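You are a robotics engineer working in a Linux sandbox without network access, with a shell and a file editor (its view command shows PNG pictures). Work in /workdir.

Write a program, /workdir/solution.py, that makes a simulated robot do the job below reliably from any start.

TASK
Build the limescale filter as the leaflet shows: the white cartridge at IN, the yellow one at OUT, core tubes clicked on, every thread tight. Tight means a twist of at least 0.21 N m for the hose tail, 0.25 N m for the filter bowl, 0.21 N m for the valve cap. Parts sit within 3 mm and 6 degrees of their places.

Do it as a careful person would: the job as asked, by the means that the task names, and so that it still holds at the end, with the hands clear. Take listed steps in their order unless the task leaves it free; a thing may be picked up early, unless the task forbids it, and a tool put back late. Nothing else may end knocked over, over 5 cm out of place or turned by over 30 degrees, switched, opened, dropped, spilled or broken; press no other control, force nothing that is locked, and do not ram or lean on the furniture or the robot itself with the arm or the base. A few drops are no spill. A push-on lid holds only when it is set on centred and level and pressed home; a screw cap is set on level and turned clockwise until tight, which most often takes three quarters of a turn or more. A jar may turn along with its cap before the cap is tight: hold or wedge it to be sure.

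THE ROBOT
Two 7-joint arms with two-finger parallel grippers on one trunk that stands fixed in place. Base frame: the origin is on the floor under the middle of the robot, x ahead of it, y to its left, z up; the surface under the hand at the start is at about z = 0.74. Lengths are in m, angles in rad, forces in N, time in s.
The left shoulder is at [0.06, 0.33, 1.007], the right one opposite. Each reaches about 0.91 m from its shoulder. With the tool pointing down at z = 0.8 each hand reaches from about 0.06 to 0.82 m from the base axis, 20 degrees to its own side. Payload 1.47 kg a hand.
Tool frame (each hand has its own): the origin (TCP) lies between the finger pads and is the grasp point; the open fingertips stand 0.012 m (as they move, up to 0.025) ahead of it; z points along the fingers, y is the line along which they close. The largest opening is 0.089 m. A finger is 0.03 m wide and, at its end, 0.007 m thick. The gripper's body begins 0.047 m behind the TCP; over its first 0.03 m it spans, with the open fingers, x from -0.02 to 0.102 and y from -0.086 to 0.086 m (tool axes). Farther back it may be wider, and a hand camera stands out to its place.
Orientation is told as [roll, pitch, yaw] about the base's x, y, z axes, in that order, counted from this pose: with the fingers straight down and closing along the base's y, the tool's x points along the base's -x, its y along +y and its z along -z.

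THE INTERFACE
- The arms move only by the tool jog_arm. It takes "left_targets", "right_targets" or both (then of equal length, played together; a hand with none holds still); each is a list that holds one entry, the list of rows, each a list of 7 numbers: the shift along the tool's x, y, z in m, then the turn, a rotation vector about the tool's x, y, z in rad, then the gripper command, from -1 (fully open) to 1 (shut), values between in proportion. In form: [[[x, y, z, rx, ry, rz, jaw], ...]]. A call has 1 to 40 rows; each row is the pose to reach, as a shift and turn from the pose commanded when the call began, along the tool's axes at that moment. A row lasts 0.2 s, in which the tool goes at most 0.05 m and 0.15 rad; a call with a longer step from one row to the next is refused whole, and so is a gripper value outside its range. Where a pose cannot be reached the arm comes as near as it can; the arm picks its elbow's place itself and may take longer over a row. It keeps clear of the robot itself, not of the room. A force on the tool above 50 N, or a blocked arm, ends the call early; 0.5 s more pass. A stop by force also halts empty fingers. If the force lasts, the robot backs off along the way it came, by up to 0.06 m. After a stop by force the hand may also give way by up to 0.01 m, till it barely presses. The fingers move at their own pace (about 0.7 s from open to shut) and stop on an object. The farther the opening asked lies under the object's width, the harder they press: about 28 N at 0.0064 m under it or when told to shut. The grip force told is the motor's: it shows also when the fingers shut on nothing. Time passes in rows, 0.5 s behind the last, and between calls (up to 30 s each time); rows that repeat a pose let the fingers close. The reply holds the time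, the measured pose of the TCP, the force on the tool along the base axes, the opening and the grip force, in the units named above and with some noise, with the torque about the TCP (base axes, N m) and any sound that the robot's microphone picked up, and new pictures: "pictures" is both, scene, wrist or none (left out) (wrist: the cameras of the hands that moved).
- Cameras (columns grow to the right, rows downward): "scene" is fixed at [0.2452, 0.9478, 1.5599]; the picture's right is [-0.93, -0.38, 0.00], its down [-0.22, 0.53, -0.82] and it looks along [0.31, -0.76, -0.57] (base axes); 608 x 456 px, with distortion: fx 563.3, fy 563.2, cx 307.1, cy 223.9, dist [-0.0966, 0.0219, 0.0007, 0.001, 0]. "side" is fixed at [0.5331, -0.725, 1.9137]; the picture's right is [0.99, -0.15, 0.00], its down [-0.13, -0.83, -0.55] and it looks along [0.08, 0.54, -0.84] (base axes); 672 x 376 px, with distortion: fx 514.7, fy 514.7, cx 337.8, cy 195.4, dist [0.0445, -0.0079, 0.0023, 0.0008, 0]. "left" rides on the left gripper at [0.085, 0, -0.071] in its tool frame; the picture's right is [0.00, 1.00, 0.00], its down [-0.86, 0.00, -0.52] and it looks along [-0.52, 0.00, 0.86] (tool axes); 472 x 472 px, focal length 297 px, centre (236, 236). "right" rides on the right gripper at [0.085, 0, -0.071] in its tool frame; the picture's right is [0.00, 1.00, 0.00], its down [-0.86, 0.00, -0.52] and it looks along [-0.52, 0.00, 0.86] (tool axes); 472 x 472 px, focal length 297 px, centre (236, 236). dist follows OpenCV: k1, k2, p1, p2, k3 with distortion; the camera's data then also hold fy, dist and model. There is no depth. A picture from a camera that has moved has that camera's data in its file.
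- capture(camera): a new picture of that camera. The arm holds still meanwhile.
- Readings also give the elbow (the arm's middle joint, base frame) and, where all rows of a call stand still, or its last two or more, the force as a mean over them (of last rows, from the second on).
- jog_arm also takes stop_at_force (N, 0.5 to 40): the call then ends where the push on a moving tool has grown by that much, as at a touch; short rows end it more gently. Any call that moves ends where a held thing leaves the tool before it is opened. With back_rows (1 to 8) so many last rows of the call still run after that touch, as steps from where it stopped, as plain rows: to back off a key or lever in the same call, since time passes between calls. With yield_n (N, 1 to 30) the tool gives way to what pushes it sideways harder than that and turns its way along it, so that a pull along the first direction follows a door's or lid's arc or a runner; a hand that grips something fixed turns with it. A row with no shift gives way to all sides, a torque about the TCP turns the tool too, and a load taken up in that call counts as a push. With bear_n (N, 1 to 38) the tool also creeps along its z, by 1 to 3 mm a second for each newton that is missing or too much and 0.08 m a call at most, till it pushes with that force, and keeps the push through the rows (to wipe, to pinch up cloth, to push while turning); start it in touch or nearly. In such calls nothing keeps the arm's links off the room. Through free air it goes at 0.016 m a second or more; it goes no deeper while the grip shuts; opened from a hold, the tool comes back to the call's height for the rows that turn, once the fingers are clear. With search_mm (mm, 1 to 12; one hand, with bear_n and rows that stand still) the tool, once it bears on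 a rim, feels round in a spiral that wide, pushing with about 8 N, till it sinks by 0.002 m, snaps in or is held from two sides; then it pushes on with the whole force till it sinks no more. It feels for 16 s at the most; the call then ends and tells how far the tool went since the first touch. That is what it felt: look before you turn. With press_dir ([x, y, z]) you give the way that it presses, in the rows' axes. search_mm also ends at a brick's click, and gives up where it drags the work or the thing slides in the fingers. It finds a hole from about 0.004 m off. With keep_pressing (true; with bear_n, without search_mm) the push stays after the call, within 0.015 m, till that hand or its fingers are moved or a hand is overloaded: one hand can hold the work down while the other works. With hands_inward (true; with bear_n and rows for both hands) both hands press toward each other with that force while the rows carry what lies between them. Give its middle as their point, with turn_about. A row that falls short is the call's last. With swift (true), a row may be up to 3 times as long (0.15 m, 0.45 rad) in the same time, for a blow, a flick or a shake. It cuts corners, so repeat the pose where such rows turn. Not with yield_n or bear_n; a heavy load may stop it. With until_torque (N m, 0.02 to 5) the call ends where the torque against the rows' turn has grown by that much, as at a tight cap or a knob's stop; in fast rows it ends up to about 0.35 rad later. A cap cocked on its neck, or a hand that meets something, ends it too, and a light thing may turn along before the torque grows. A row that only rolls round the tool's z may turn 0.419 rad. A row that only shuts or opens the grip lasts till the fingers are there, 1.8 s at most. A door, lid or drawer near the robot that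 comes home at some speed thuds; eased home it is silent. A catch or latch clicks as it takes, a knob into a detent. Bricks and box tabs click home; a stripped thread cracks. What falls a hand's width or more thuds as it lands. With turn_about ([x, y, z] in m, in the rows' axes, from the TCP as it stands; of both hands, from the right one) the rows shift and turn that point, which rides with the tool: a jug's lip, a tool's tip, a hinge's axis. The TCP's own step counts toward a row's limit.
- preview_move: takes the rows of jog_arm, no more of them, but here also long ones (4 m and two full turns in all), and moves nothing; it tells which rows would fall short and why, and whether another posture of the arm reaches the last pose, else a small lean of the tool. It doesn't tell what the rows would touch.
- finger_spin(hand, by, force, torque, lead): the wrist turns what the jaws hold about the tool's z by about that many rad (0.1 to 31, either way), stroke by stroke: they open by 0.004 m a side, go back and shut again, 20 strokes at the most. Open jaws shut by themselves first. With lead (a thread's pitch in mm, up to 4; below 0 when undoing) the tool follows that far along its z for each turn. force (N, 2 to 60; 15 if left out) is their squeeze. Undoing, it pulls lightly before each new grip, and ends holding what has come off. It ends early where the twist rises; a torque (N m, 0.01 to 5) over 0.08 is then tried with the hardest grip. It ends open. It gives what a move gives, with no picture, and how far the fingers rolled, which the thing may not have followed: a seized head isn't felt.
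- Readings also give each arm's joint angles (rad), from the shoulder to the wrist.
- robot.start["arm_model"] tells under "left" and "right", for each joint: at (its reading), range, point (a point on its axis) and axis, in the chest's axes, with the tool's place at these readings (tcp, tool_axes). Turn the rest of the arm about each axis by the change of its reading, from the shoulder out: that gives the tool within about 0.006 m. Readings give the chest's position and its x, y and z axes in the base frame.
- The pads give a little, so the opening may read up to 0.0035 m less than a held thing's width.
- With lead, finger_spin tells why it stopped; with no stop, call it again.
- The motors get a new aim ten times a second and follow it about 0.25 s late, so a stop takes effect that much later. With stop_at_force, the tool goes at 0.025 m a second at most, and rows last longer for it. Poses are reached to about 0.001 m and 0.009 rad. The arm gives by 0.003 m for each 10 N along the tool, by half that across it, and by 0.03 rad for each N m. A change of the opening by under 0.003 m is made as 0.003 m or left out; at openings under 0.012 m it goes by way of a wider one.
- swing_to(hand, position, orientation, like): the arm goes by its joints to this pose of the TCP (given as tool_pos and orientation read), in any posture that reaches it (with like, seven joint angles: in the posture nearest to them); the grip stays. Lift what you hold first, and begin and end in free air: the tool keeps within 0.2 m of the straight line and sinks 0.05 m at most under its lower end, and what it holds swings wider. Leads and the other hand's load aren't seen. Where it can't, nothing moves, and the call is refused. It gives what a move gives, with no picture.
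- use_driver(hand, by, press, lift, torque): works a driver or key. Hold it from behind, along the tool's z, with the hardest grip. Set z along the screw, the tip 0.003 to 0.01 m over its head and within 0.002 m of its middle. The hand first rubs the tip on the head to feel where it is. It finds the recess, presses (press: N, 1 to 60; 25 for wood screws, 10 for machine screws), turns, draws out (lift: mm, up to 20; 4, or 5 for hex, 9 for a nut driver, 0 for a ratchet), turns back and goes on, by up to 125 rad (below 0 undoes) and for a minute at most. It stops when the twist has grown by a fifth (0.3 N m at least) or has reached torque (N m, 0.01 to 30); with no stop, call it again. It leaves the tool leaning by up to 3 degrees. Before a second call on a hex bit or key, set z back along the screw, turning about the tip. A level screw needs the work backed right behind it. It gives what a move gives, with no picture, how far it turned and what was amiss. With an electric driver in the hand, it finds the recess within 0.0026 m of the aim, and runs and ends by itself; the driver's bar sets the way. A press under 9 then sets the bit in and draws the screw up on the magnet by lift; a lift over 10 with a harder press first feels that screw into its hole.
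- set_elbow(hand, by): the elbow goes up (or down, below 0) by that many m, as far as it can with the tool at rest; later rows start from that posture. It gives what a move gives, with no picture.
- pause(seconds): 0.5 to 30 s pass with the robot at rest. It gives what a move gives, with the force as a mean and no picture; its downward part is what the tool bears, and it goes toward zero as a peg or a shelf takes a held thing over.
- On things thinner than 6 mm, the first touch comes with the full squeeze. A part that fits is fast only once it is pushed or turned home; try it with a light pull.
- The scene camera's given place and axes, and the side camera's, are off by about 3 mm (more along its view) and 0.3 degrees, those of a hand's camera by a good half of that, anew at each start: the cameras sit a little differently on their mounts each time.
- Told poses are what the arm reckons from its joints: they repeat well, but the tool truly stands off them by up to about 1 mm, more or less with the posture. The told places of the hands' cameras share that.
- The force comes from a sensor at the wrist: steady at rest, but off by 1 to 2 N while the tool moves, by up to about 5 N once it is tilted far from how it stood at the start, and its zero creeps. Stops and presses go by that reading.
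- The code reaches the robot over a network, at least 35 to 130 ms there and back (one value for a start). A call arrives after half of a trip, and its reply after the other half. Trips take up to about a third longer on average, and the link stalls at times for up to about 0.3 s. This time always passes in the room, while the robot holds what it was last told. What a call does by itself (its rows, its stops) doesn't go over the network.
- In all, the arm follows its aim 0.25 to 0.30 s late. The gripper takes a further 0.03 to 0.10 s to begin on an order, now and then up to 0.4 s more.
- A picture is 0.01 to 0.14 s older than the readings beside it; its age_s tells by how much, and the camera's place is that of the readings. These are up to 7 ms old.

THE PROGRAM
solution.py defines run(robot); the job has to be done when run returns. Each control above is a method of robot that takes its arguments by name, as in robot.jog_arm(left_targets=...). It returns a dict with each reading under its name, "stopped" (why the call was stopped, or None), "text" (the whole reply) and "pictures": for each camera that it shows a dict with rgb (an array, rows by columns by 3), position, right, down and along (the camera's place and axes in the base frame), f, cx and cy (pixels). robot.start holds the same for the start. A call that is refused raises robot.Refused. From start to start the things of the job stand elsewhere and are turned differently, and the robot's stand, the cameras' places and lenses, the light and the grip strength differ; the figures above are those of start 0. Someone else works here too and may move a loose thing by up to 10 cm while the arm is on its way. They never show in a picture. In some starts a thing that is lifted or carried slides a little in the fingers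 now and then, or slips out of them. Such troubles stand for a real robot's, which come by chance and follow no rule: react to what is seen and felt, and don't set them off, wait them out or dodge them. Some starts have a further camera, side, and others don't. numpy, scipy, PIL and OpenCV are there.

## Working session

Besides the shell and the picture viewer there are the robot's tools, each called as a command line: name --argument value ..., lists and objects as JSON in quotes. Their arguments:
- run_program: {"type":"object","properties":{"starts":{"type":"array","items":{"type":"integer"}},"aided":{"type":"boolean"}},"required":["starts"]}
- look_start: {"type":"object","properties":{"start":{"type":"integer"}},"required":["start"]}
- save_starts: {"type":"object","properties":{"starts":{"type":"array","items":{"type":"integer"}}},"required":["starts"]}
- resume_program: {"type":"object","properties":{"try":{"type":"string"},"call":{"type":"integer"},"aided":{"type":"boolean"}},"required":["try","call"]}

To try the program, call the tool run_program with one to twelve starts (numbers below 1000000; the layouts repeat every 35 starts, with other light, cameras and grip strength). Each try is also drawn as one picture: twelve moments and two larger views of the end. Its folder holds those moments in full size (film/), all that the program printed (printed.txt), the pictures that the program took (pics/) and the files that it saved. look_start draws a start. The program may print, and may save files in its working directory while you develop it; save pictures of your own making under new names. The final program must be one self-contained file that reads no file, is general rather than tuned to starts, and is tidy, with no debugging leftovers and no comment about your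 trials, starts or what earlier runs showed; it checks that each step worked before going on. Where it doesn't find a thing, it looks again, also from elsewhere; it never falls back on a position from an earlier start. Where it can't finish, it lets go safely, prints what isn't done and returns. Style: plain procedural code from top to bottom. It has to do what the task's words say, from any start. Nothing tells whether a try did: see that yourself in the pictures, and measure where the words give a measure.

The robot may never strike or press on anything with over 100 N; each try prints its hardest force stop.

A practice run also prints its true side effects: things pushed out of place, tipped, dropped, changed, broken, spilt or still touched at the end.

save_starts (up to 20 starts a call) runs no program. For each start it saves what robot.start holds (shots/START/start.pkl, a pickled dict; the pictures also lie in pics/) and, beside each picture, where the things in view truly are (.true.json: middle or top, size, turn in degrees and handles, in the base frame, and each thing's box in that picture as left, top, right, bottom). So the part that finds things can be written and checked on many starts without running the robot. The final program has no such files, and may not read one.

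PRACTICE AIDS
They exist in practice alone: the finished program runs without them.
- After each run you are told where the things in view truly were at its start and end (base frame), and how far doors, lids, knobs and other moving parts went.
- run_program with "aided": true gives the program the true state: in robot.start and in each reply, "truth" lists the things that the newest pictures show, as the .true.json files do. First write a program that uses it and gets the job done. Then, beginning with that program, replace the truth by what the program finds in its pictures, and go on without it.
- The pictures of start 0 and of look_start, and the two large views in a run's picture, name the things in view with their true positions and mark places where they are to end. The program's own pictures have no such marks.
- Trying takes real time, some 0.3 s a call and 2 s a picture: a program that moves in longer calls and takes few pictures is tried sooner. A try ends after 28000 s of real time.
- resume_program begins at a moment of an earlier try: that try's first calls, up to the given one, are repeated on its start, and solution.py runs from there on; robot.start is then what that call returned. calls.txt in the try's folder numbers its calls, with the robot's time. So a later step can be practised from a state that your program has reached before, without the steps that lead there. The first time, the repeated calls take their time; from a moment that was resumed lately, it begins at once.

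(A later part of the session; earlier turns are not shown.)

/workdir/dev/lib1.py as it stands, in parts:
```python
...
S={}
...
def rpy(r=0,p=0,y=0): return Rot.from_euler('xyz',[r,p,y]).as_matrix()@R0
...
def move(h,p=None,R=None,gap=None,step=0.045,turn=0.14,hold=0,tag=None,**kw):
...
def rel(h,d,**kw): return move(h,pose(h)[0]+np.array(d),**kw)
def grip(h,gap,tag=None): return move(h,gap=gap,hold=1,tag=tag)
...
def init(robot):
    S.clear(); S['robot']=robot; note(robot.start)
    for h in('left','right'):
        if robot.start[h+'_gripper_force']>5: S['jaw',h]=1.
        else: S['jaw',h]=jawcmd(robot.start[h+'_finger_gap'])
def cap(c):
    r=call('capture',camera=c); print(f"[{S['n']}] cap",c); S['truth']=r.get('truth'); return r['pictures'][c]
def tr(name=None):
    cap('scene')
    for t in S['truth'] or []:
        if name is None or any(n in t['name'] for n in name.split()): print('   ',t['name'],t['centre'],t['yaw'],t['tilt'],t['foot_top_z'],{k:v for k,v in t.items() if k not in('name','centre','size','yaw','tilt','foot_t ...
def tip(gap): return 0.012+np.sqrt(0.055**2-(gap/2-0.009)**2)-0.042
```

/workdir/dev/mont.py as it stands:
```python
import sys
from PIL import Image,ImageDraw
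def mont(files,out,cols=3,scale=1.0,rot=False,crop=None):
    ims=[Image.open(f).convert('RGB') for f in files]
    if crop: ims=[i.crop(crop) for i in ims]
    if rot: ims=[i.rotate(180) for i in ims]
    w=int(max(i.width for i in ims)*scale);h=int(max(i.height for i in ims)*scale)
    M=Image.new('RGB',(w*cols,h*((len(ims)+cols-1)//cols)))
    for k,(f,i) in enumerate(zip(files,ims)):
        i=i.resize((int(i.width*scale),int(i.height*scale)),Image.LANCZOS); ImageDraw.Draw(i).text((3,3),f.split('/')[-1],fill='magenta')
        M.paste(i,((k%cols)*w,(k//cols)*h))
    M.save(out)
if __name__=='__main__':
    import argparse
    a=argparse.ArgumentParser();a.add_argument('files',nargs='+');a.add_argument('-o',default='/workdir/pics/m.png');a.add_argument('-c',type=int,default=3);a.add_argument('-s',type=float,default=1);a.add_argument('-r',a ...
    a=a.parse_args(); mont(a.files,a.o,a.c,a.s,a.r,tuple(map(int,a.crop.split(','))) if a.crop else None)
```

```bash
cd /workdir; tail -2 runs/010_start2/calls.txt
cat > dev/e1.py <<'E'
from lib1 import *
def run(robot):
    init(robot); h='left'; neck=(0.6501,0.035)
    rel(h,[0,0,0.09])
    xy=(0.64,0.282)
    move(h,[*xy,0.9],rpy(0,0,1.57),0.07); z=0.7525+tip(0.056)
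    move(h,[*xy,z+0.02]); move(h,[*xy,z],step=0.01,tag='at'); cap(h)
    for g in(0.058,0.055,0.052,0.049,0.046):
        grip(h,g,'grip %g'%g); cap(h)
    grip(h,0.062,'open'); cap(h)
    grip(h,0.0545,'grip'); cap(h)
    move(h,[*xy,0.9],tag='lift'); cap(h); tr('gasket head')
    move(h,[*neck,0.9]); move(h,[*neck,0.83]); move(h,[*neck,0.7965+tip(0.056)],tag='over'); cap(h)
    rel(h,[0,0,-0.025],step=0.004,stop_at_force=3,tag='down'); cap(h); tr('gasket head')
    grip(h,0.07,'open'); rel(h,[0,0,0.06]); cap(h); tr('gasket head')
E
```

```text
63 229.8 s finger_spin
64 229.9 s capture
```

resume_program --try "runs/010_start2" --call 63 --aided true

```text
start 2: the program ran to its end; ended at 256 s after 33 calls; force stops 0; side effects: none; picture: runs/011_start2/film.png
truly, at the start (base frame, m): filter head middle [0.651, -0.018, 0.772], turned -90.0 degrees; mesh strainer middle [0.519, 0.079, 0.758], turned 77.0 degrees; bowl gasket middle [0.64, 0.282, 0.757], turned -90.0 degrees; string cartridge middle [0.633, -0.25, 0.779], turned 141.0 degrees; centring ring middle [0.558, 0.254, 0.753], turned 170.0 degrees; mesh strainer middle [0.407, 0.017, 0.751], turned 126.0 degrees; bowl gasket middle [0.64, -0.318, 0.757], turned -90.0 degrees; crystal cartridge middle [0.63, 0.192, 0.779], turned -90.0 degrees; centring ring middle [0.502, -0.306, 0.753], turned 153.0 degrees; bypass valve middle [0.427, -0.025, 0.752], turned -127.0 degrees; hose tail middle [0.54, 0.122, 0.771], turned -90.0 degrees; core tube middle [0.555, 0.197, 0.784], turned -90.0 degrees; filter bowl middle [0.715, 0.217, 0.786], turned -90.0 degrees; hose tail middle [0.491, -0.24, 0.763], turned -145.0 degrees; core tube middle [0.555, -0.233, 0.784], turned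 -90.0 degrees; filter bowl middle [0.778, -0.284, 0.771], turned 45.0 degrees
truly, at the end (base frame, m): filter head middle [0.647, -0.017, 0.772], turned -89.0 degrees; bowl gasket middle [0.638, 0.281, 0.757], turned -90.0 degrees; string cartridge middle [0.633, -0.25, 0.779], turned 141.0 degrees; centring ring middle [0.558, 0.254, 0.753], turned 170.0 degrees; mesh strainer middle [0.407, 0.017, 0.751], turned 126.0 degrees; bowl gasket middle [0.64, -0.318, 0.757], turned -90.0 degrees; crystal cartridge middle [0.63, 0.192, 0.779], turned -90.0 degrees; centring ring middle [0.502, -0.306, 0.753], turned 153.0 degrees; bypass valve middle [0.427, -0.025, 0.752], turned -127.0 degrees; hose tail middle [0.649, 0.101, 0.806], turned 14.0 degrees; core tube middle [0.555, 0.197, 0.784], turned -90.0 degrees; filter bowl middle [0.715, 0.217, 0.786], turned -90.0 degrees; hose tail middle [0.495, -0.245, 0.763], turned -57.0 degrees; core tube middle [0.555, -0.233, 0.784], turned -90.0 degrees; filter bowl middle [0.78, -0.286, 0.771], turned 9.0 degrees; valve cap middle [0.544, -0.088, 0.76], turned 95.0 degrees
```

```bash
cd /workdir; d=$(ls -d runs/* | tail -1); cut -c1-350 $d/log.txt | grep -v '0.64, -0.318' | grep -v '] cap '; python3 dev/mont.py -r -c 4 -s 1.2 --crop 80,200,392,440 $(ls $d/pics/*left.png | tail -12)
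```

```text
[4] at t 235.9 l [0.6393, 0.2832, 0.7732] [0.002, -0.002, 1.569] F [0.2, 0.1, 0.0] T [0.0, 0.05, 0.0] gap 0.0699 0.2 j7 -1.34 
[6] grip 0.058 t 237.3 l [0.6392, 0.2831, 0.7731] [0.002, -0.002, 1.569] F [0.1, -0.1, 0.4] T [0.02, 0.02, 0.0] gap 0.058 0.0 j7 -1.34 
[8] grip 0.055 t 238.5 l [0.6392, 0.2831, 0.7732] [0.002, -0.002, 1.569] F [0.3, -0.2, 0.2] T [0.03, 0.05, 0.0] gap 0.0556 1.0 j7 -1.34 
[10] grip 0.052 t 239.9 l [0.6392, 0.2831, 0.7735] [0.002, 0.0, 1.569] F [0.1, 0.0, 0.3] T [0.02, 0.02, 0.01] gap 0.0508 0.8 j7 -1.34 
[12] grip 0.049 t 241.3 l [0.6393, 0.2833, 0.7735] [0.002, 0.0, 1.569] F [0.0, 0.2, 0.8] T [-0.01, -0.01, 0.01] gap 0.048 0.2 j7 -1.34 
[14] grip 0.046 t 242.7 l [0.6392, 0.2833, 0.7736] [0.002, 0.0, 1.571] F [0.1, -0.1, 0.9] T [0.04, 0.04, 0.0] gap 0.0452 1.4 j7 -1.34 
[16] open t 244.0 l [0.6392, 0.2833, 0.7735] [0.002, 0.0, 1.571] F [0.0, -0.1, 0.2] T [0.03, 0.01, 0.01] gap 0.062 0.3 j7 -1.34 
[18] grip t 245.4 l [0.6392, 0.2833, 0.7736] [0.002, 0.0, 1.571] F [0.1, -0.3, 0.3] T [0.05, 0.02, 0.01] gap 0.0543 0.4 j7 -1.34 
[20] lift t 247.0 l [0.6407, 0.2813, 0.9001] [0.0, 0.0, 1.569] F [0.2, 0.0, 0.6] T [0.0, 0.03, 0.0] gap 0.054 0.0 j7 -1.384 
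    filter head [0.647, -0.017, 0.772] -89.0 0 [0.747, 0.797] 
    bowl gasket [0.638, 0.281, 0.757] -90.0 0 [0.755, 0.759] 
[25] over t 251.3 l [0.6506, 0.0351, 0.818] [0.002, 0.0, 1.571] F [0.0, -0.1, 0.6] T [0.03, -0.01, 0.0] gap 0.054 0.0 j7 -0.963 
[27] down t 253.4 l [0.6508, 0.0348, 0.8036] [0.002, 0.0, 1.571] F [-0.2, 0.1, 1.1] T [0.03, 0.0, 0.0] gap 0.054 0.0 j7 -0.96 stopped in row 6 (left hand): the force on the tool changed by as much as was asked; the commanded pose now lies on the row's line, as far along as the tool got
    filter head [0.647, -0.017, 0.772] -89.0 0 [0.747, 0.797] 
    bowl gasket [0.638, 0.281, 0.757] -90.0 0 [0.755, 0.759] 
[30] open t 255.0 l [0.6508, 0.0348, 0.8036] [0.002, 0.0, 1.571] F [0.1, -0.3, 0.3] T [0.05, 0.02, 0.0] gap 0.0699 0.1 j7 -0.96 
    filter head [0.647, -0.017, 0.772] -89.0 0 [0.747, 0.797] 
    bowl gasket [0.638, 0.281, 0.757] -90.0 0 [0.755, 0.759] 
```

View /workdir/pics/m.png

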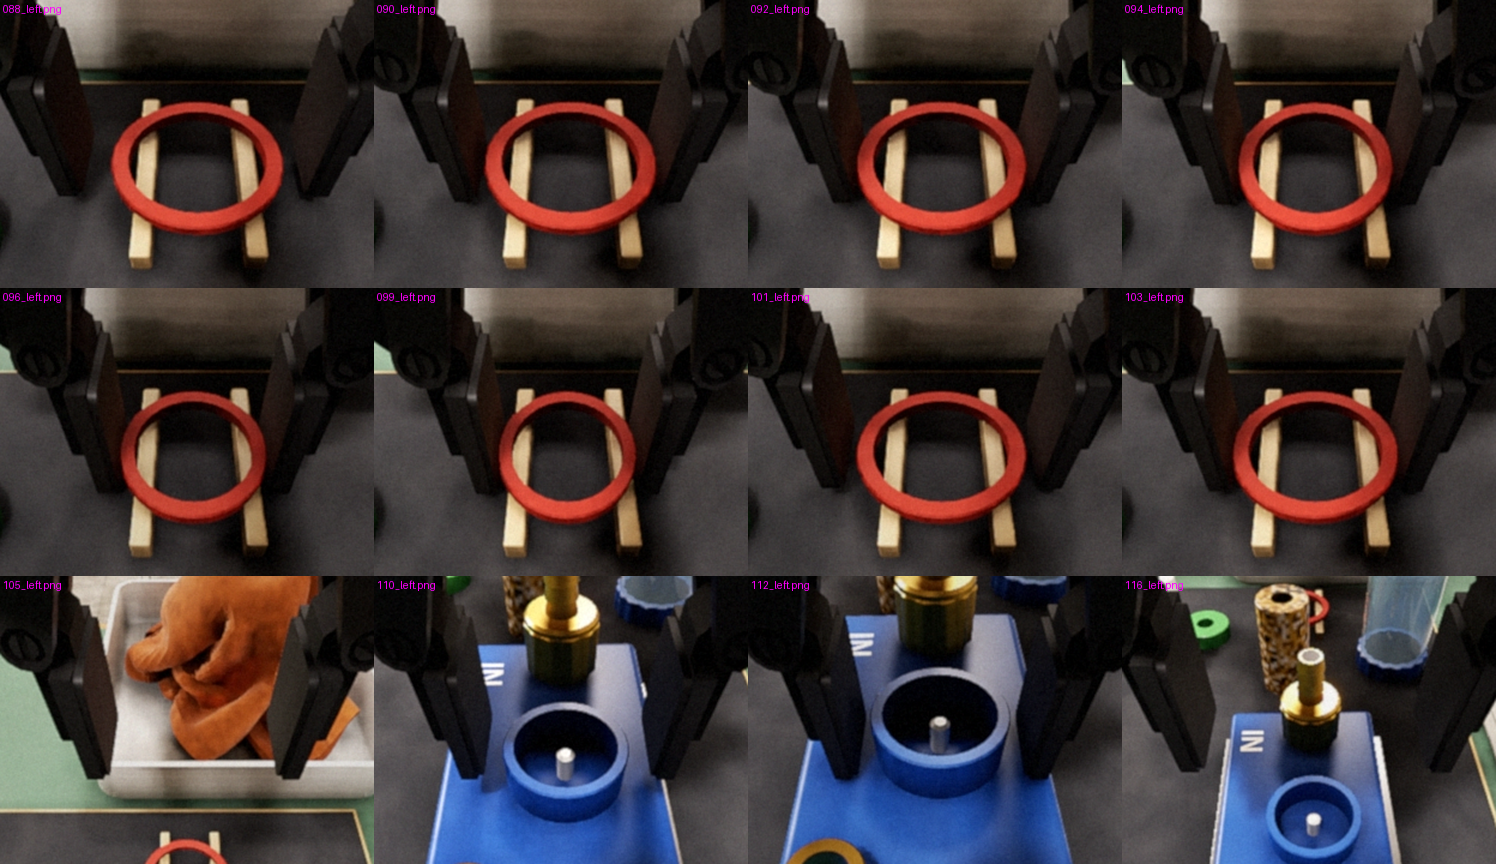

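```bash
cd /workdir
cat > dev/e1.py <<'E'
from lib1 import *
def run(robot):
    init(robot); h='left'; neck=(0.6501,0.035)
    rel(h,[0,0,0.09])
    xy=(0.64,0.282)
    move(h,[*xy,0.9],rpy(0,0,1.57),0.07); z=0.7515+tip(0.056)
    move(h,[*xy,z+0.02]); move(h,[*xy,z],step=0.01,tag='at')
    for g in(0.052,0.050,0.048,0.045):
        grip(h,0.062); grip(h,g,'grip %g'%g); rel(h,[0,0,0.015],step=0.005,tag='lift'); cap(h); tr('gasket')
        if max(t['centre'][2] for t in S['truth'] if 'gasket' in t['name'])>0.765: break
        grip(h,0.065); move(h,[*xy,z],step=0.01)
    move(h,[*xy,0.9],tag='lift'); cap(h); tr('gasket head')
    move(h,[*neck,0.9]); move(h,[*neck,0.83]); move(h,[*neck,0.7965+tip(0.056)],tag='over'); cap(h)
    for k in range(4):
        rel(h,[0,0,-0.0035],step=0.002,stop_at_force=3,tag='down'); cap(h); tr('gasket')
    grip(h,0.07,'open'); cap(h); rel(h,[0,0,0.06]); cap(h); tr('gasket head')
E
cat > dev/last.sh <<'E'
d=$(ls -d /workdir/runs/* | tail -1); cut -c1-${2:-350} $d/log.txt | grep -v '] cap ' | grep -v "${3:-XXXX}"; cd /workdir; python3 dev/mont.py -r -c 4 -s 1.2 --crop 80,180,392,440 $(ls $d/pics/*left.png $d/pics/*right.png | grep -v 000_ | sort | tail -${1:-12})
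E
```

```text
(no output)
```

resume_program --try "runs/010_start2" --call 63 --aided true

```text
start 2: the program ran to its end; ended at 256 s after 33 calls; force stops 0; side effects: none; picture: runs/012_start2/film.png
truly, at the start (base frame, m): filter head middle [0.651, -0.018, 0.772], turned -90.0 degrees; mesh strainer middle [0.519, 0.079, 0.758], turned 77.0 degrees; bowl gasket middle [0.64, 0.282, 0.757], turned -90.0 degrees; string cartridge middle [0.633, -0.25, 0.779], turned 141.0 degrees; centring ring middle [0.558, 0.254, 0.753], turned 170.0 degrees; mesh strainer middle [0.407, 0.017, 0.751], turned 126.0 degrees; bowl gasket middle [0.64, -0.318, 0.757], turned -90.0 degrees; crystal cartridge middle [0.63, 0.192, 0.779], turned -90.0 degrees; centring ring middle [0.502, -0.306, 0.753], turned 153.0 degrees; bypass valve middle [0.427, -0.025, 0.752], turned -127.0 degrees; hose tail middle [0.54, 0.122, 0.771], turned -90.0 degrees; core tube middle [0.555, 0.197, 0.784], turned -90.0 degrees; filter bowl middle [0.715, 0.217, 0.786], turned -90.0 degrees; hose tail middle [0.491, -0.24, 0.763], turned -145.0 degrees; core tube middle [0.555, -0.233, 0.784], turned -90.0 degrees; filter bowl middle [0.778, -0.284, 0.771], turned 45.0 degrees
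truly, at the end (base frame, m): filter head middle [0.647, -0.017, 0.772], turned -89.0 degrees; bowl gasket middle [0.64, 0.282, 0.757], turned -90.0 degrees; string cartridge middle [0.633, -0.25, 0.779], turned 141.0 degrees; centring ring middle [0.558, 0.254, 0.753], turned 170.0 degrees; mesh strainer middle [0.407, 0.017, 0.751], turned 126.0 degrees; bowl gasket middle [0.64, -0.318, 0.757], turned -90.0 degrees; crystal cartridge middle [0.63, 0.192, 0.779], turned -90.0 degrees; centring ring middle [0.502, -0.306, 0.753], turned 153.0 degrees; bypass valve middle [0.427, -0.025, 0.752], turned -127.0 degrees; hose tail middle [0.649, 0.101, 0.806], turned 14.0 degrees; core tube middle [0.555, 0.197, 0.784], turned -90.0 degrees; filter bowl middle [0.715, 0.217, 0.786], turned -90.0 degrees; hose tail middle [0.495, -0.245, 0.763], turned -57.0 degrees; core tube middle [0.555, -0.233, 0.784], turned -90.0 degrees; filter bowl middle [0.78, -0.286, 0.771], turned 9.0 degrees; valve cap middle [0.544, -0.088, 0.76], turned 95.0 degrees
```

```bash
sh /workdir/dev/last.sh 12 300 '0.64, -0.318'
```

```text
[4] at t 236.1 l [0.6395, 0.2822, 0.7733] [0.002, -0.002, 1.569] F [-0.1, 0.0, 0.2] T [0.0, -0.01, 0.01] gap 0.0699 0.2 j7 -1.339 
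[6] grip 0.052 t 238.6 l [0.64, 0.2824, 0.7736] [0.002, -0.002, 1.569] F [0.1, -0.2, 0.1] T [0.05, 0.02, 0.0] gap 0.0524 0.9 j7 -1.339 
[7] lift t 240.0 l [0.6404, 0.2823, 0.7885] [0.0, 0.0, 1.569] F [0.0, -0.1, 0.1] T [0.02, 0.01, 0.0] gap 0.0524 0.6 j7 -1.346 
    bowl gasket [0.64, 0.282, 0.769] -90.0 0 [0.767, 0.771] 
[10] lift t 241.7 l [0.6402, 0.2818, 0.9] [0.0, 0.0, 1.569] F [0.0, -0.2, 0.0] T [0.03, 0.01, 0.01] gap 0.052 0.0 j7 -1.386 
    filter head [0.647, -0.017, 0.772] -89.0 0 [0.747, 0.797] 
    bowl gasket [0.64, 0.282, 0.757] -90.0 0 [0.755, 0.759] 
[15] over t 247.3 l [0.6509, 0.0347, 0.818] [0.002, 0.0, 1.569] F [0.3, 0.0, 0.3] T [0.02, 0.04, -0.01] gap 0.052 0.1 j7 -0.963 
[17] down t 248.4 l [0.6508, 0.0345, 0.8144] [0.002, 0.0, 1.569] F [0.1, -0.3, 0.6] T [0.05, 0.01, 0.01] gap 0.052 0.0 j7 -0.962 
    bowl gasket [0.64, 0.282, 0.757] -90.0 0 [0.755, 0.759] 
[20] down t 249.7 l [0.6506, 0.0343, 0.8105] [0.002, -0.002, 1.569] F [0.0, 0.0, 0.5] T [-0.01, 0.0, 0.01] gap 0.052 0.0 j7 -0.962 
    bowl gasket [0.64, 0.282, 0.757] -90.0 0 [0.755, 0.759] 
[23] down t 251.1 l [0.6505, 0.0346, 0.8073] [0.002, -0.002, 1.569] F [0.0, 0.0, 0.4] T [0.01, 0.02, 0.0] gap 0.052 0.0 j7 -0.96 
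    bowl gasket [0.64, 0.282, 0.757] -90.0 0 [0.755, 0.759] 
[26] down t 252.6 l [0.651, 0.0344, 0.804] [0.002, 0.0, 1.569] F [0.0, -0.1, 0.5] T [0.03, 0.01, 0.0] gap 0.052 0.0 j7 -0.96 
    bowl gasket [0.64, 0.282, 0.757] -90.0 0 [0.755, 0.759] 
[29] open t 254.1 l [0.6509, 0.0344, 0.8038] [0.002, -0.002, 1.569] F [-0.1, -0.2, 0.5] T [0.04, 0.0, 0.0] gap 0.0699 0.1 j7 -0.96 
    filter head [0.647, -0.017, 0.772] -89.0 0 [0.747, 0.797] 
    bowl gasket [0.64, 0.282, 0.757] -90.0 0 [0.755, 0.759] ls: cannot access '/workdir/runs/012_start2/pics/*right.png': No such file or directory
```

View /workdir/pics/m.png

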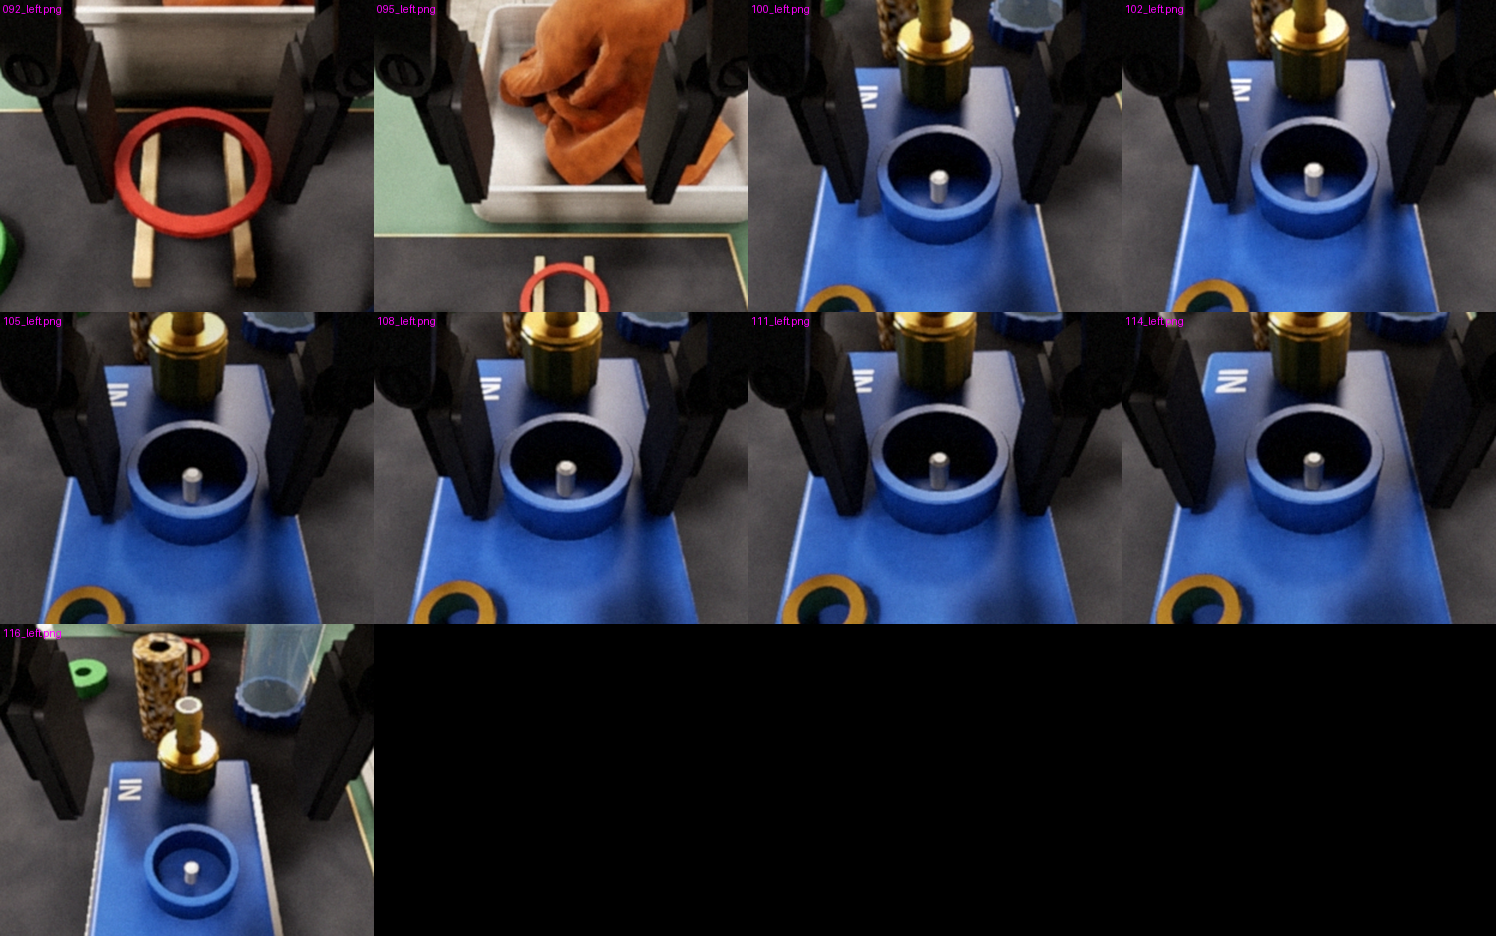

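```bash
cd /workdir; cat > dev/e1.py <<'E'
from lib1 import *
def run(robot):
    init(robot); h='left'; neck=(0.6501,0.035)
    rel(h,[0,0,0.09])
    xy=(0.64,0.282)
    move(h,[*xy,0.9],rpy(0,0,1.57),0.07); z=0.7505+tip(0.046)
    move(h,[*xy,z+0.02]); move(h,[*xy,z],step=0.01,tag='at')
    grip(h,0.045,'grip'); rel(h,[0,0,0.015],step=0.005,tag='lift'); cap(h); tr('gasket')
    move(h,[*xy,0.87],tag='lift'); cap(h); tr('gasket')
    move(h,[*neck,0.87]); move(h,[*neck,0.83]); move(h,[*neck,0.7965+tip(0.046)],tag='over'); cap(h); tr('gasket')
    for k in range(2):
        rel(h,[0,0,-0.005],step=0.002,stop_at_force=3,tag='down'); cap(h); tr('gasket')
    grip(h,0.07,'open'); cap(h); rel(h,[0,0,0.09]); tr('gasket head')
    move(h,[0.4,0.4,1.0])
    h='right'; neck=(0.6519,-0.069); xy=(0.64,-0.318+0.0224)
    move(h,[*xy,0.9],rpy(0,0,0),0.022); z=0.7555+0.025
    move(h,[*xy,z+0.02]); move(h,[*xy,z+0.005],step=0.01,tag='at'); rel(h,[0,0,-0.01],step=0.002,stop_at_force=3,tag='touch'); rel(h,[0,0,0.0005],tag='up'); cap(h)
    grip(h,0,'grip'); cap(h); move(h,[*xy,0.87],tag='lift'); cap(h); tr('gasket')
    n=(neck[0],neck[1]+0.0224)
    move(h,[*n,0.87]); move(h,[*n,0.83],tag='over'); tr('gasket'); rel(h,[0,0,-0.02],step=0.002,stop_at_force=3,tag='down'); cap(h); tr('gasket')
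    grip(h,0.02,'open'); cap(h); tr('gasket'); rel(h,[0,0,0.06]); cap(h); tr('gasket head')
E
```

```text
(no output)
```

resume_program --try "runs/010_start2" --call 63 --aided true

```text
start 2: the program ran to its end; ended at 277 s after 50 calls; force stops 0; side effects: none; picture: runs/013_start2/film.png
truly, at the start (base frame, m): filter head middle [0.651, -0.018, 0.772], turned -90.0 degrees; mesh strainer middle [0.519, 0.079, 0.758], turned 77.0 degrees; bowl gasket middle [0.64, 0.282, 0.757], turned -90.0 degrees; string cartridge middle [0.633, -0.25, 0.779], turned 141.0 degrees; centring ring middle [0.558, 0.254, 0.753], turned 170.0 degrees; mesh strainer middle [0.407, 0.017, 0.751], turned 126.0 degrees; bowl gasket middle [0.64, -0.318, 0.757], turned -90.0 degrees; crystal cartridge middle [0.63, 0.192, 0.779], turned -90.0 degrees; centring ring middle [0.502, -0.306, 0.753], turned 153.0 degrees; bypass valve middle [0.427, -0.025, 0.752], turned -127.0 degrees; hose tail middle [0.54, 0.122, 0.771], turned -90.0 degrees; core tube middle [0.555, 0.197, 0.784], turned -90.0 degrees; filter bowl middle [0.715, 0.217, 0.786], turned -90.0 degrees; hose tail middle [0.491, -0.24, 0.763], turned -145.0 degrees; core tube middle [0.555, -0.233, 0.784], turned -90.0 degrees; filter bowl middle [0.778, -0.284, 0.771], turned 45.0 degrees
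truly, at the end (base frame, m): filter head middle [0.647, -0.017, 0.772], turned -89.0 degrees; bowl gasket middle [0.638, 0.282, 0.757], turned -90.0 degrees; string cartridge middle [0.633, -0.25, 0.779], turned 140.0 degrees; centring ring middle [0.558, 0.254, 0.753], turned 170.0 degrees; mesh strainer middle [0.407, 0.017, 0.751], turned 126.0 degrees; bowl gasket middle [0.64, -0.318, 0.757], turned -90.0 degrees; crystal cartridge middle [0.696, 0.156, 0.779], turned -90.0 degrees; centring ring middle [0.502, -0.306, 0.753], turned 153.0 degrees; bypass valve middle [0.427, -0.025, 0.752], turned -127.0 degrees; hose tail middle [0.649, 0.101, 0.806], turned 14.0 degrees; core tube middle [0.555, 0.197, 0.784], turned -90.0 degrees; filter bowl middle [0.715, 0.217, 0.786], turned -90.0 degrees; hose tail middle [0.495, -0.245, 0.763], turned -57.0 degrees; core tube middle [0.555, -0.233, 0.784], turned -90.0 degrees; filter bowl middle [0.78, -0.286, 0.771], turned 9.0 degrees; valve cap middle [0.544, -0.088, 0.76], turned 95.0 degrees
```

```bash
sh /workdir/dev/last.sh 12 200 '0.64, -0.318'
```

```text
[4] at t 237.4 l [0.639, 0.282, 0.7727] [0.002, -0.002, 1.569] F [-0.1, 0.0, 0.4] T [0.0, -0.01, 0.01] gap 0.0699 0.2 j7 -1.339 
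[5] grip t 238.7 l [0.6394, 0.2821, 0.773] [0.002, -0.002, 1.571] F [0.4, -0.1, 0.6] T [0.03, 0.04, 0.0] gap 0.0436 1.2 j7 -1.339 
[6] lift t 240.1 l [0.6395, 0.2825, 0.7881] [0.0, 0.0, 1.571] F [0.2, 0.0, 0.2] T [0.01, 0.02, -0.01] gap 0.0432 0.1 j7 -1.344 
    bowl gasket [0.638, 0.282, 0.757] -90.0 0 [0.755, 0.759] 
[9] lift t 241.6 l [0.6403, 0.2815, 0.8702] [0.0, 0.0, 1.571] F [-0.2, 0.1, 0.5] T [-0.01, -0.03, 0.0] gap 0.0432 0.0 j7 -1.375 
    bowl gasket [0.638, 0.282, 0.757] -90.0 0 [0.755, 0.759] 
[14] over t 247.7 l [0.6503, 0.0351, 0.8199] [-0.002, 0.0, 1.571] F [0.8, -0.3, 2.4] T [0.04, 0.05, 0.0] gap 0.0432 0.4 j7 -0.963 
    bowl gasket [0.638, 0.282, 0.757] -90.0 0 [0.755, 0.759] 
[17] down t 249.1 l [0.6504, 0.0351, 0.8197] [0.0, -0.002, 1.569] F [0.8, -0.2, 1.3] T [0.0, -0.02, 0.0] gap 0.0436 1.2 j7 -0.965 stopped in row 2 (left hand): the force on the tool changed by as much
    bowl gasket [0.638, 0.282, 0.757] -90.0 0 [0.755, 0.759] 
[20] down t 250.6 l [0.6504, 0.0351, 0.8198] [0.002, 0.0, 1.569] F [0.2, -0.3, 0.7] T [0.03, -0.02, 0.0] gap 0.0436 0.6 j7 -0.965 stopped in row 3 (left hand): the force on the tool changed by as much
    bowl gasket [0.638, 0.282, 0.757] -90.0 0 [0.755, 0.759] 
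[23] open t 252.2 l [0.6504, 0.0352, 0.8198] [0.002, 0.0, 1.569] F [0.1, 0.0, 0.5] T [0.01, 0.02, 0.0] gap 0.0696 0.1 j7 -0.965 
    filter head [0.647, -0.017, 0.772] -89.0 0 [0.747, 0.797] 
    bowl gasket [0.638, 0.282, 0.757] -90.0 0 [0.755, 0.759] 
[30] at t 262.0 r [0.641, -0.2973, 0.79] [0.007, -0.007, -0.002] F [-0.7, -2.2, 7.6] T [0.23, 0.04, 0.03] gap 0.0216 0.1 j7 -2.534 
[31] touch t 263.2 r [0.6405, -0.2978, 0.7896] [0.003, -0.005, -0.002] F [0.5, -1.2, 1.2] T [0.09, 0.04, 0.0] gap 0.0216 0.0 j7 -2.532 stopped in row 3 (right hand): the force on the tool changed by a
[32] up t 264.0 r [0.6399, -0.2963, 0.7901] [0.003, -0.005, -0.002] F [0.8, -1.1, 1.5] T [0.09, 0.08, 0.0] gap 0.0216 0.1 j7 -2.529 
[34] grip t 266.2 r [0.6396, -0.2955, 0.7899] [0.0, -0.002, -0.002] F [0.4, -0.2, 0.0] T [0.01, 0.02, -0.01] gap 0.0 23.0 j7 -2.525 
[36] lift t 267.4 r [0.6395, -0.2952, 0.8695] [0.0, -0.003, -0.002] F [0.3, 0.0, -0.1] T [-0.04, 0.0, -0.02] gap 0.0 22.9 j7 -2.571 
    bowl gasket [0.638, 0.282, 0.757] -90.0 0 [0.755, 0.759] 
[40] over t 271.1 r [0.6505, -0.0453, 0.8304] [0.0, -0.002, -0.002] F [0.4, 0.0, 0.2] T [-0.01, 0.01, -0.01] gap 0.0 22.9 j7 -2.265 
    bowl gasket [0.638, 0.282, 0.757] -90.0 0 [0.755, 0.759] 
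[42] down t 273.5 r [0.6508, -0.0452, 0.8209] [0.0, -0.002, -0.002] F [0.1, -0.1, 0.8] T [-0.04, 0.01, 0.0] gap 0.0 22.9 j7 -2.262 stopped in row 8 (right hand): the force on the tool changed by as mu
    bowl gasket [0.638, 0.282, 0.757] -90.0 0 [0.755, 0.759] 
[45] open t 275.2 r [0.6507, -0.0452, 0.8216] [0.0, -0.002, -0.002] F [0.0, 1.0, 2.3] T [0.0, 0.07, -0.03] gap 0.0196 0.0 j7 -2.262 
    bowl gasket [0.638, 0.282, 0.757] -90.0 0 [0.755, 0.759] 
    filter head [0.647, -0.017, 0.772] -89.0 0 [0.747, 0.797] 
    bowl gasket [0.638, 0.282, 0.757] -90.0 0 [0.755, 0.759] 
```

View /workdir/pics/m.png

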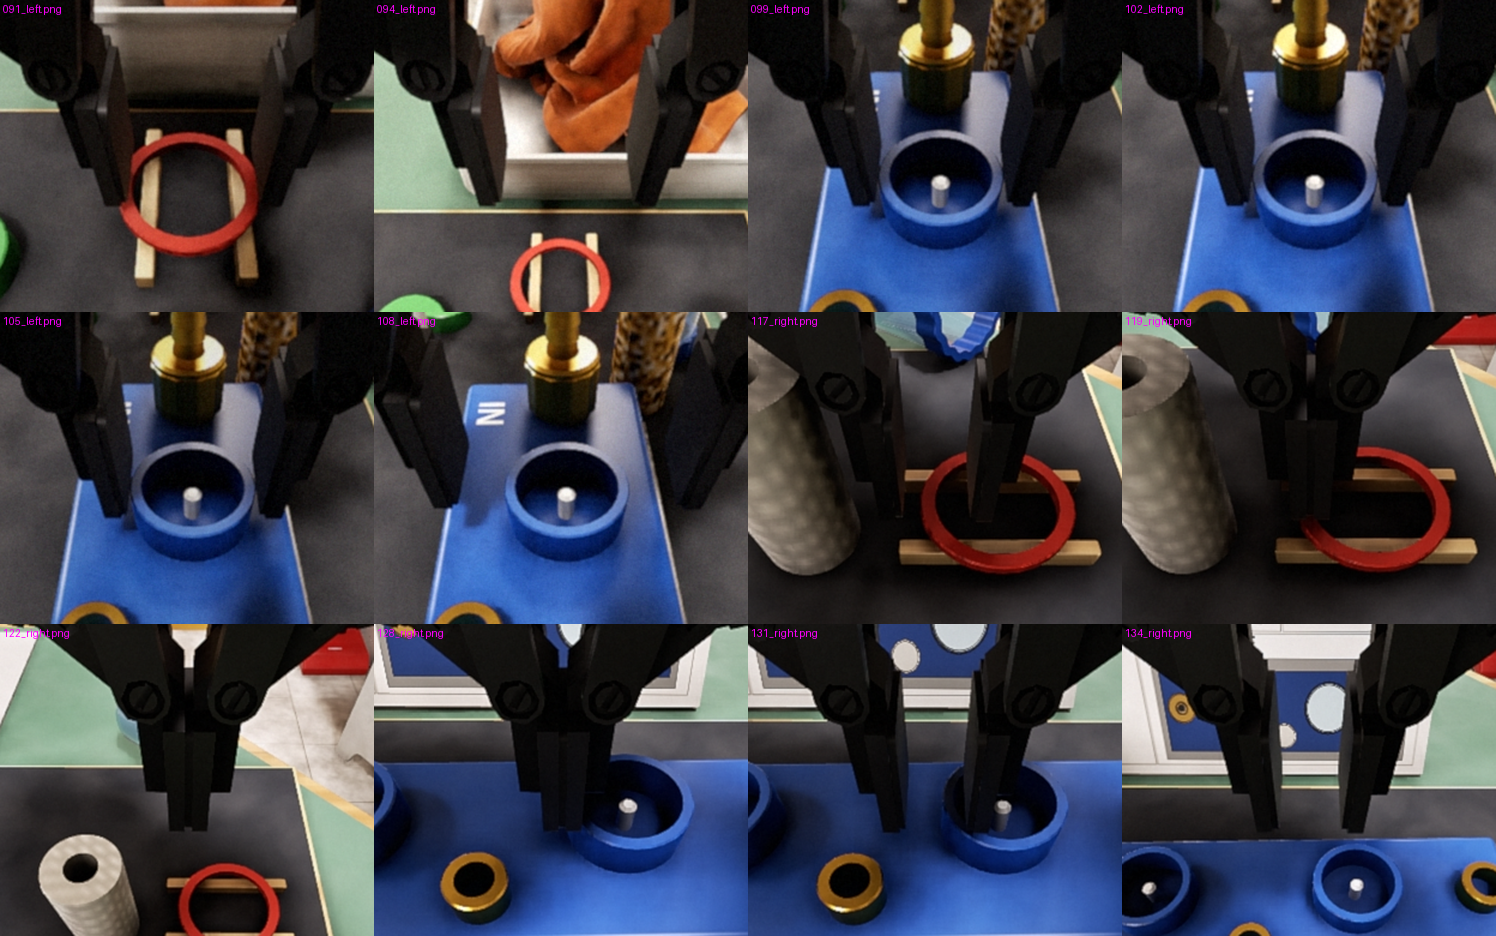

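```bash
cd /workdir; cat > dev/e1.py <<'E'
from lib1 import *
def run(robot):
    init(robot); h='left'; neck=(0.6501,0.035)
    rel(h,[0,0,0.09])
    xy=(0.64+0.0224,0.282)
    move(h,[*xy,0.9],rpy(0,0,1.57),0.022); z=0.7555+0.025
    move(h,[*xy,z+0.02]); move(h,[*xy,z+0.005],step=0.01,tag='at'); rel(h,[0,0,-0.01],step=0.002,stop_at_force=3,tag='touch'); rel(h,[0,0,0.0005],tag='up'); cap(h)
    grip(h,0,'grip'); cap(h); move(h,[*xy,0.87],tag='lift'); cap(h); tr('gasket')
    n=(neck[0]+0.0224,neck[1])
    move(h,[*n,0.87]); move(h,[*n,0.83],tag='over'); tr('gasket'); rel(h,[0,0,-0.02],step=0.002,stop_at_force=3,tag='down'); cap(h); tr('gasket')
    grip(h,0.02,'open'); cap(h); tr('gasket'); rel(h,[0,0,0.06]); cap(h); tr('gasket head')
E
```

```text
(no output)
```

resume_program --try "runs/010_start2" --call 63 --aided true

```text
start 2: the program ran to its end; ended at 252 s after 24 calls; force stops 0; side effects: none; picture: runs/014_start2/film.png
truly, at the start (base frame, m): filter head middle [0.651, -0.018, 0.772], turned -90.0 degrees; mesh strainer middle [0.519, 0.079, 0.758], turned 77.0 degrees; bowl gasket middle [0.64, 0.282, 0.757], turned -90.0 degrees; string cartridge middle [0.633, -0.25, 0.779], turned 141.0 degrees; centring ring middle [0.558, 0.254, 0.753], turned 170.0 degrees; mesh strainer middle [0.407, 0.017, 0.751], turned 126.0 degrees; bowl gasket middle [0.64, -0.318, 0.757], turned -90.0 degrees; crystal cartridge middle [0.63, 0.192, 0.779], turned -90.0 degrees; centring ring middle [0.502, -0.306, 0.753], turned 153.0 degrees; bypass valve middle [0.427, -0.025, 0.752], turned -127.0 degrees; hose tail middle [0.54, 0.122, 0.771], turned -90.0 degrees; core tube middle [0.555, 0.197, 0.784], turned -90.0 degrees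; filter bowl middle [0.715, 0.217, 0.786], turned -90.0 degrees; hose tail middle [0.491, -0.24, 0.763], turned -145.0 degrees; core tube middle [0.555, -0.233, 0.784], turned -90.0 degrees; filter bowl middle [0.778, -0.284, 0.771], turned 45.0 degrees
truly, at the end (base frame, m): filter head middle [0.647, -0.017, 0.772], turned -89.0 degrees; bowl gasket middle [0.65, 0.035, 0.793], turned -90.0 degrees; string cartridge middle [0.633, -0.25, 0.779], turned 141.0 degrees; centring ring middle [0.558, 0.254, 0.753], turned 170.0 degrees; mesh strainer middle [0.407, 0.017, 0.751], turned 126.0 degrees; bowl gasket middle [0.64, -0.318, 0.757], turned -90.0 degrees; crystal cartridge middle [0.63, 0.192, 0.779], turned -90.0 degrees; centring ring middle [0.502, -0.306, 0.753], turned 153.0 degrees; bypass valve middle [0.427, -0.025, 0.752], turned -127.0 degrees; hose tail middle [0.649, 0.101, 0.806], turned 14.0 degrees; core tube middle [0.555, 0.197, 0.784], turned -90.0 degrees; filter bowl middle [0.73, 0.165, 0.786], turned -91.0 degrees; hose tail middle [0.495, -0.245, 0.763], turned -57.0 degrees; core tube middle [0.555, -0.233, 0.784], turned -90.0 degrees; filter bowl middle [0.78, -0.286, 0.771], turned 9.0 degrees; valve cap middle [0.544, -0.088, 0.76], turned 95.0 degrees
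```

```bash
sh /workdir/dev/last.sh 8 200 '0.64, -0.318'
```

```text
[4] at t 235.7 l [0.6618, 0.2819, 0.7846] [0.0, 0.0, 1.567] F [0.2, -0.3, 0.4] T [0.04, 0.03, 0.0] gap 0.022 0.0 j7 -1.353 
[5] touch t 237.6 l [0.662, 0.2823, 0.7749] [0.0, 0.0, 1.567] F [-0.4, 0.0, 0.3] T [0.01, -0.05, 0.01] gap 0.022 0.0 j7 -1.351 
[6] up t 238.4 l [0.6618, 0.2823, 0.7747] [0.0, 0.0, 1.567] F [-0.1, 0.1, 0.4] T [-0.01, -0.01, 0.01] gap 0.022 0.1 j7 -1.351 
[8] grip t 239.8 l [0.6595, 0.2822, 0.7746] [0.007, 0.0, 1.569] F [-5.3, 0.2, 2.7] T [0.01, 0.08, 0.09] gap 0.0108 28.0 j7 -1.349 
[10] lift t 241.4 l [0.6641, 0.2818, 0.871] [0.0, 0.0, 1.567] F [0.0, 0.0, 0.4] T [0.01, 0.0, 0.0] gap 0.0108 27.8 j7 -1.381 
    bowl gasket [0.641, 0.282, 0.857] -91.0 8 [0.851, 0.862] 
[14] over t 246.1 l [0.6715, 0.0348, 0.8288] [0.001, 0.0, 1.567] F [0.1, 0.2, 0.4] T [-0.02, 0.03, 0.0] gap 0.0104 29.0 j7 -1.0 
    bowl gasket [0.649, 0.035, 0.813] -91.0 4 [0.809, 0.818] 
[16] down t 248.2 l [0.6718, 0.0346, 0.8224] [0.0, 0.0, 1.567] F [0.0, -0.2, 0.9] T [0.03, -0.02, 0.0] gap 0.0104 27.7 j7 -0.998 stopped in row 7 (left hand): the force on the tool changed by as much 
    bowl gasket [0.649, 0.035, 0.807] -91.0 4 [0.803, 0.811] 
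[19] open t 249.8 l [0.6718, 0.0346, 0.8224] [0.0, 0.0, 1.567] F [0.1, -0.1, 0.3] T [0.03, 0.02, 0.0] gap 0.0204 0.1 j7 -0.998 
    bowl gasket [0.65, 0.035, 0.793] -90.0 18 [0.779, 0.806] 
    filter head [0.647, -0.017, 0.772] -89.0 0 [0.747, 0.797] 
    bowl gasket [0.65, 0.035, 0.793] -90.0 18 [0.779, 0.806] ls: cannot access '/workdir/runs/014_start2/pics/*right.png': No such file or directory
```

View /workdir/pics/m.png

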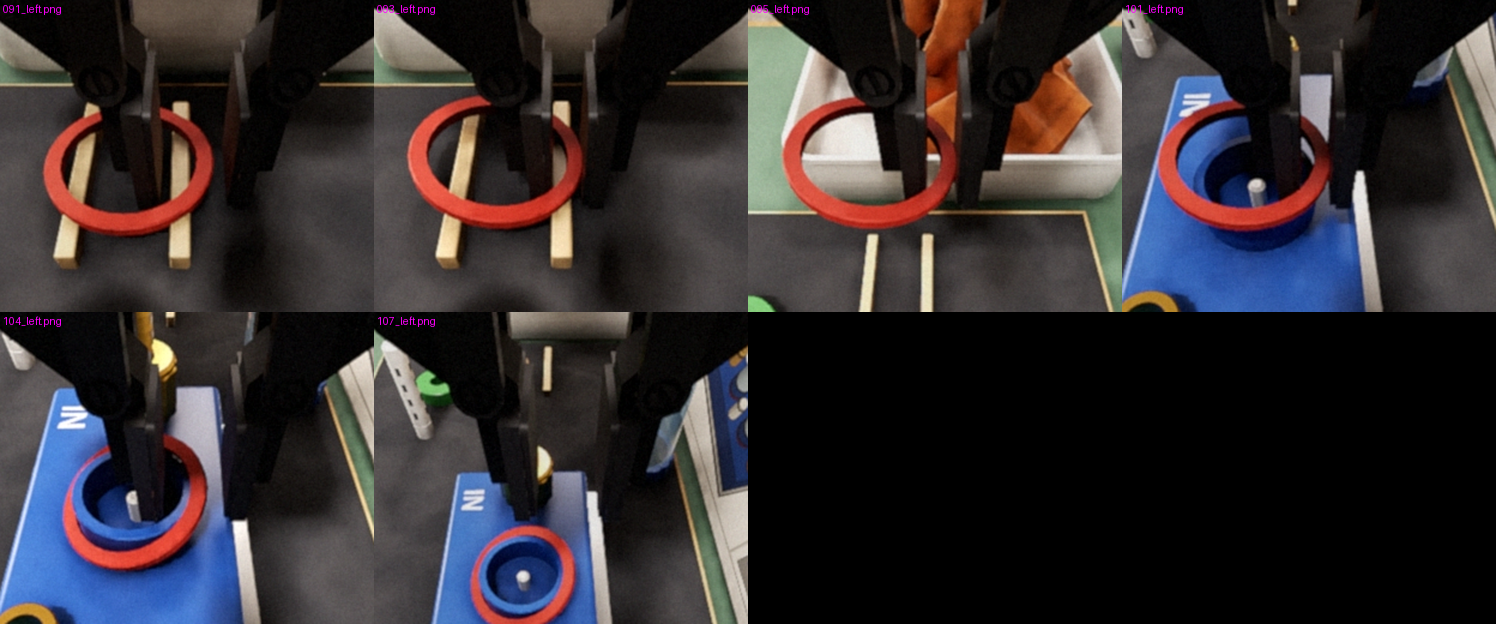

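```bash
cd /workdir; tail -1 runs/014_start2/calls.txt
cat > dev/e1.py <<'E'
from lib1 import *
def pick(h,xy,z,gap,yaw,safe=0.9,tag=''):
    move(h,[*xy,safe],rpy(0,0,yaw),gap); move(h,[*xy,z+0.03]); move(h,[*xy,z],step=0.015,tag='at '+tag)
    grip(h,0,'grip'); move(h,[*xy,safe],tag='lift')
def over(h,xy,z,yaw,safe=0.9):
    move(h,[*xy,safe],rpy(0,0,yaw)); move(h,[*xy,z+0.01]); move(h,[*xy,z],tag='over'); cap(h)
def run(robot):
    init(robot); h='left'; neck=(0.6501,0.035)
    move(h,[*neck,0.85],gap=0.047); move(h,[*neck,0.83],tag='over')
    rel(h,[0,0,-0.025],step=0.002,stop_at_force=4,tag='down'); cap(h); tr('gasket head')
    rel(h,[0,0,0.07]); tr('gasket')
    pick(h,(0.555,0.197),0.822-0.02+tip(0.014),0.035,1.2,safe=0.92,tag='tube')
    over(h,neck,0.791+0.003+0.055+tip(0.014),1.2,safe=0.92)
    rel(h,[0,0,-0.02],step=0.002,stop_at_force=3,tag='down'); tr('tube')
    for f in(6,12,20,30):
        rel(h,[0,0,-0.012],step=0.002,stop_at_force=f,tag='push %d'%f); tr('tube')
    rel(h,[0,0,0.005],step=0.001,stop_at_force=3,tag='pull'); tr('tube')
    grip(h,0.035,'open'); rel(h,[0,0,0.06]); tr('tube head')
    pick(h,(0.63,0.192),0.811-0.02+tip(0.034),0.055,1.2,safe=0.94,tag='yellow')
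    over(h,neck,0.856+0.003+0.044+tip(0.034),1.2,safe=0.94)
    rel(h,[0,0,-0.09],step=0.004,stop_at_force=4,tag='down'); cap(h); tr('crystal tube')
    grip(h,0.055,'open'); rel(h,[0,0,0.06]); tr('crystal tube head')
    pick(h,(0.558,0.254),0.749+tip(0.04),0.06,2.0,safe=0.9,tag='ring')
    over(h,neck,0.856+0.003+0.002+tip(0.04),1.2,safe=0.9)
    rel(h,[0,0,-0.03],step=0.003,stop_at_force=4,tag='down'); cap(h); tr('ring tube')
    grip(h,0.06,'open'); rel(h,[0,0,0.06]); cap(h); tr('ring tube head')
E
```

```text
87 251.4 s capture
```

resume_program --try "runs/014_start2" --call 87 --aided true

```text
start 2: the program ran to its end; ended at 325 s after 62 calls; force stops 0; side effects: none; picture: runs/015_start2/film.png
truly, at the start (base frame, m): filter head middle [0.651, -0.018, 0.772], turned -90.0 degrees; mesh strainer middle [0.519, 0.079, 0.758], turned 77.0 degrees; bowl gasket middle [0.64, 0.282, 0.757], turned -90.0 degrees; string cartridge middle [0.633, -0.25, 0.779], turned 141.0 degrees; centring ring middle [0.558, 0.254, 0.753], turned 170.0 degrees; mesh strainer middle [0.407, 0.017, 0.751], turned 126.0 degrees; bowl gasket middle [0.64, -0.318, 0.757], turned -90.0 degrees; crystal cartridge middle [0.63, 0.192, 0.779], turned -90.0 degrees; centring ring middle [0.502, -0.306, 0.753], turned 153.0 degrees; bypass valve middle [0.427, -0.025, 0.752], turned -127.0 degrees; hose tail middle [0.54, 0.122, 0.771], turned -90.0 degrees; core tube middle [0.555, 0.197, 0.784], turned -90.0 degrees; filter bowl middle [0.715, 0.217, 0.786], turned -90.0 degrees; hose tail middle [0.491, -0.24, 0.763], turned -145.0 degrees; core tube middle [0.555, -0.233, 0.784], turned -90.0 degrees; filter bowl middle [0.778, -0.284, 0.771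], turned 45.0 degrees
truly, at the end (base frame, m): filter head middle [0.648, -0.017, 0.772], turned -89.0 degrees; bowl gasket middle [0.651, 0.034, 0.783], turned -90.0 degrees; string cartridge middle [0.633, -0.25, 0.779], turned 141.0 degrees; centring ring middle [0.65, 0.035, 0.851], turned 115.0 degrees; mesh strainer middle [0.407, 0.017, 0.751], turned 126.0 degrees; bowl gasket middle [0.64, -0.318, 0.757], turned -90.0 degrees; crystal cartridge middle [0.65, 0.034, 0.813], turned -90.0 degrees; centring ring middle [0.502, -0.306, 0.753], turned 153.0 degrees; bypass valve middle [0.427, -0.025, 0.752], turned -127.0 degrees; hose tail middle [0.649, 0.101, 0.806], turned 14.0 degrees; core tube middle [0.651, 0.035, 0.819], turned -88.0 degrees; filter bowl middle [0.73, 0.165, 0.786], turned -91.0 degrees; hose tail middle [0.495, -0.245, 0.763], turned -57.0 degrees; core tube middle [0.555, -0.233, 0.784], turned -90.0 degrees; filter bowl middle [0.781, -0.286, 0.771], turned 7.0 degrees; valve cap middle [0.544, -0.088, 0.76], turned 95.0 degrees
```

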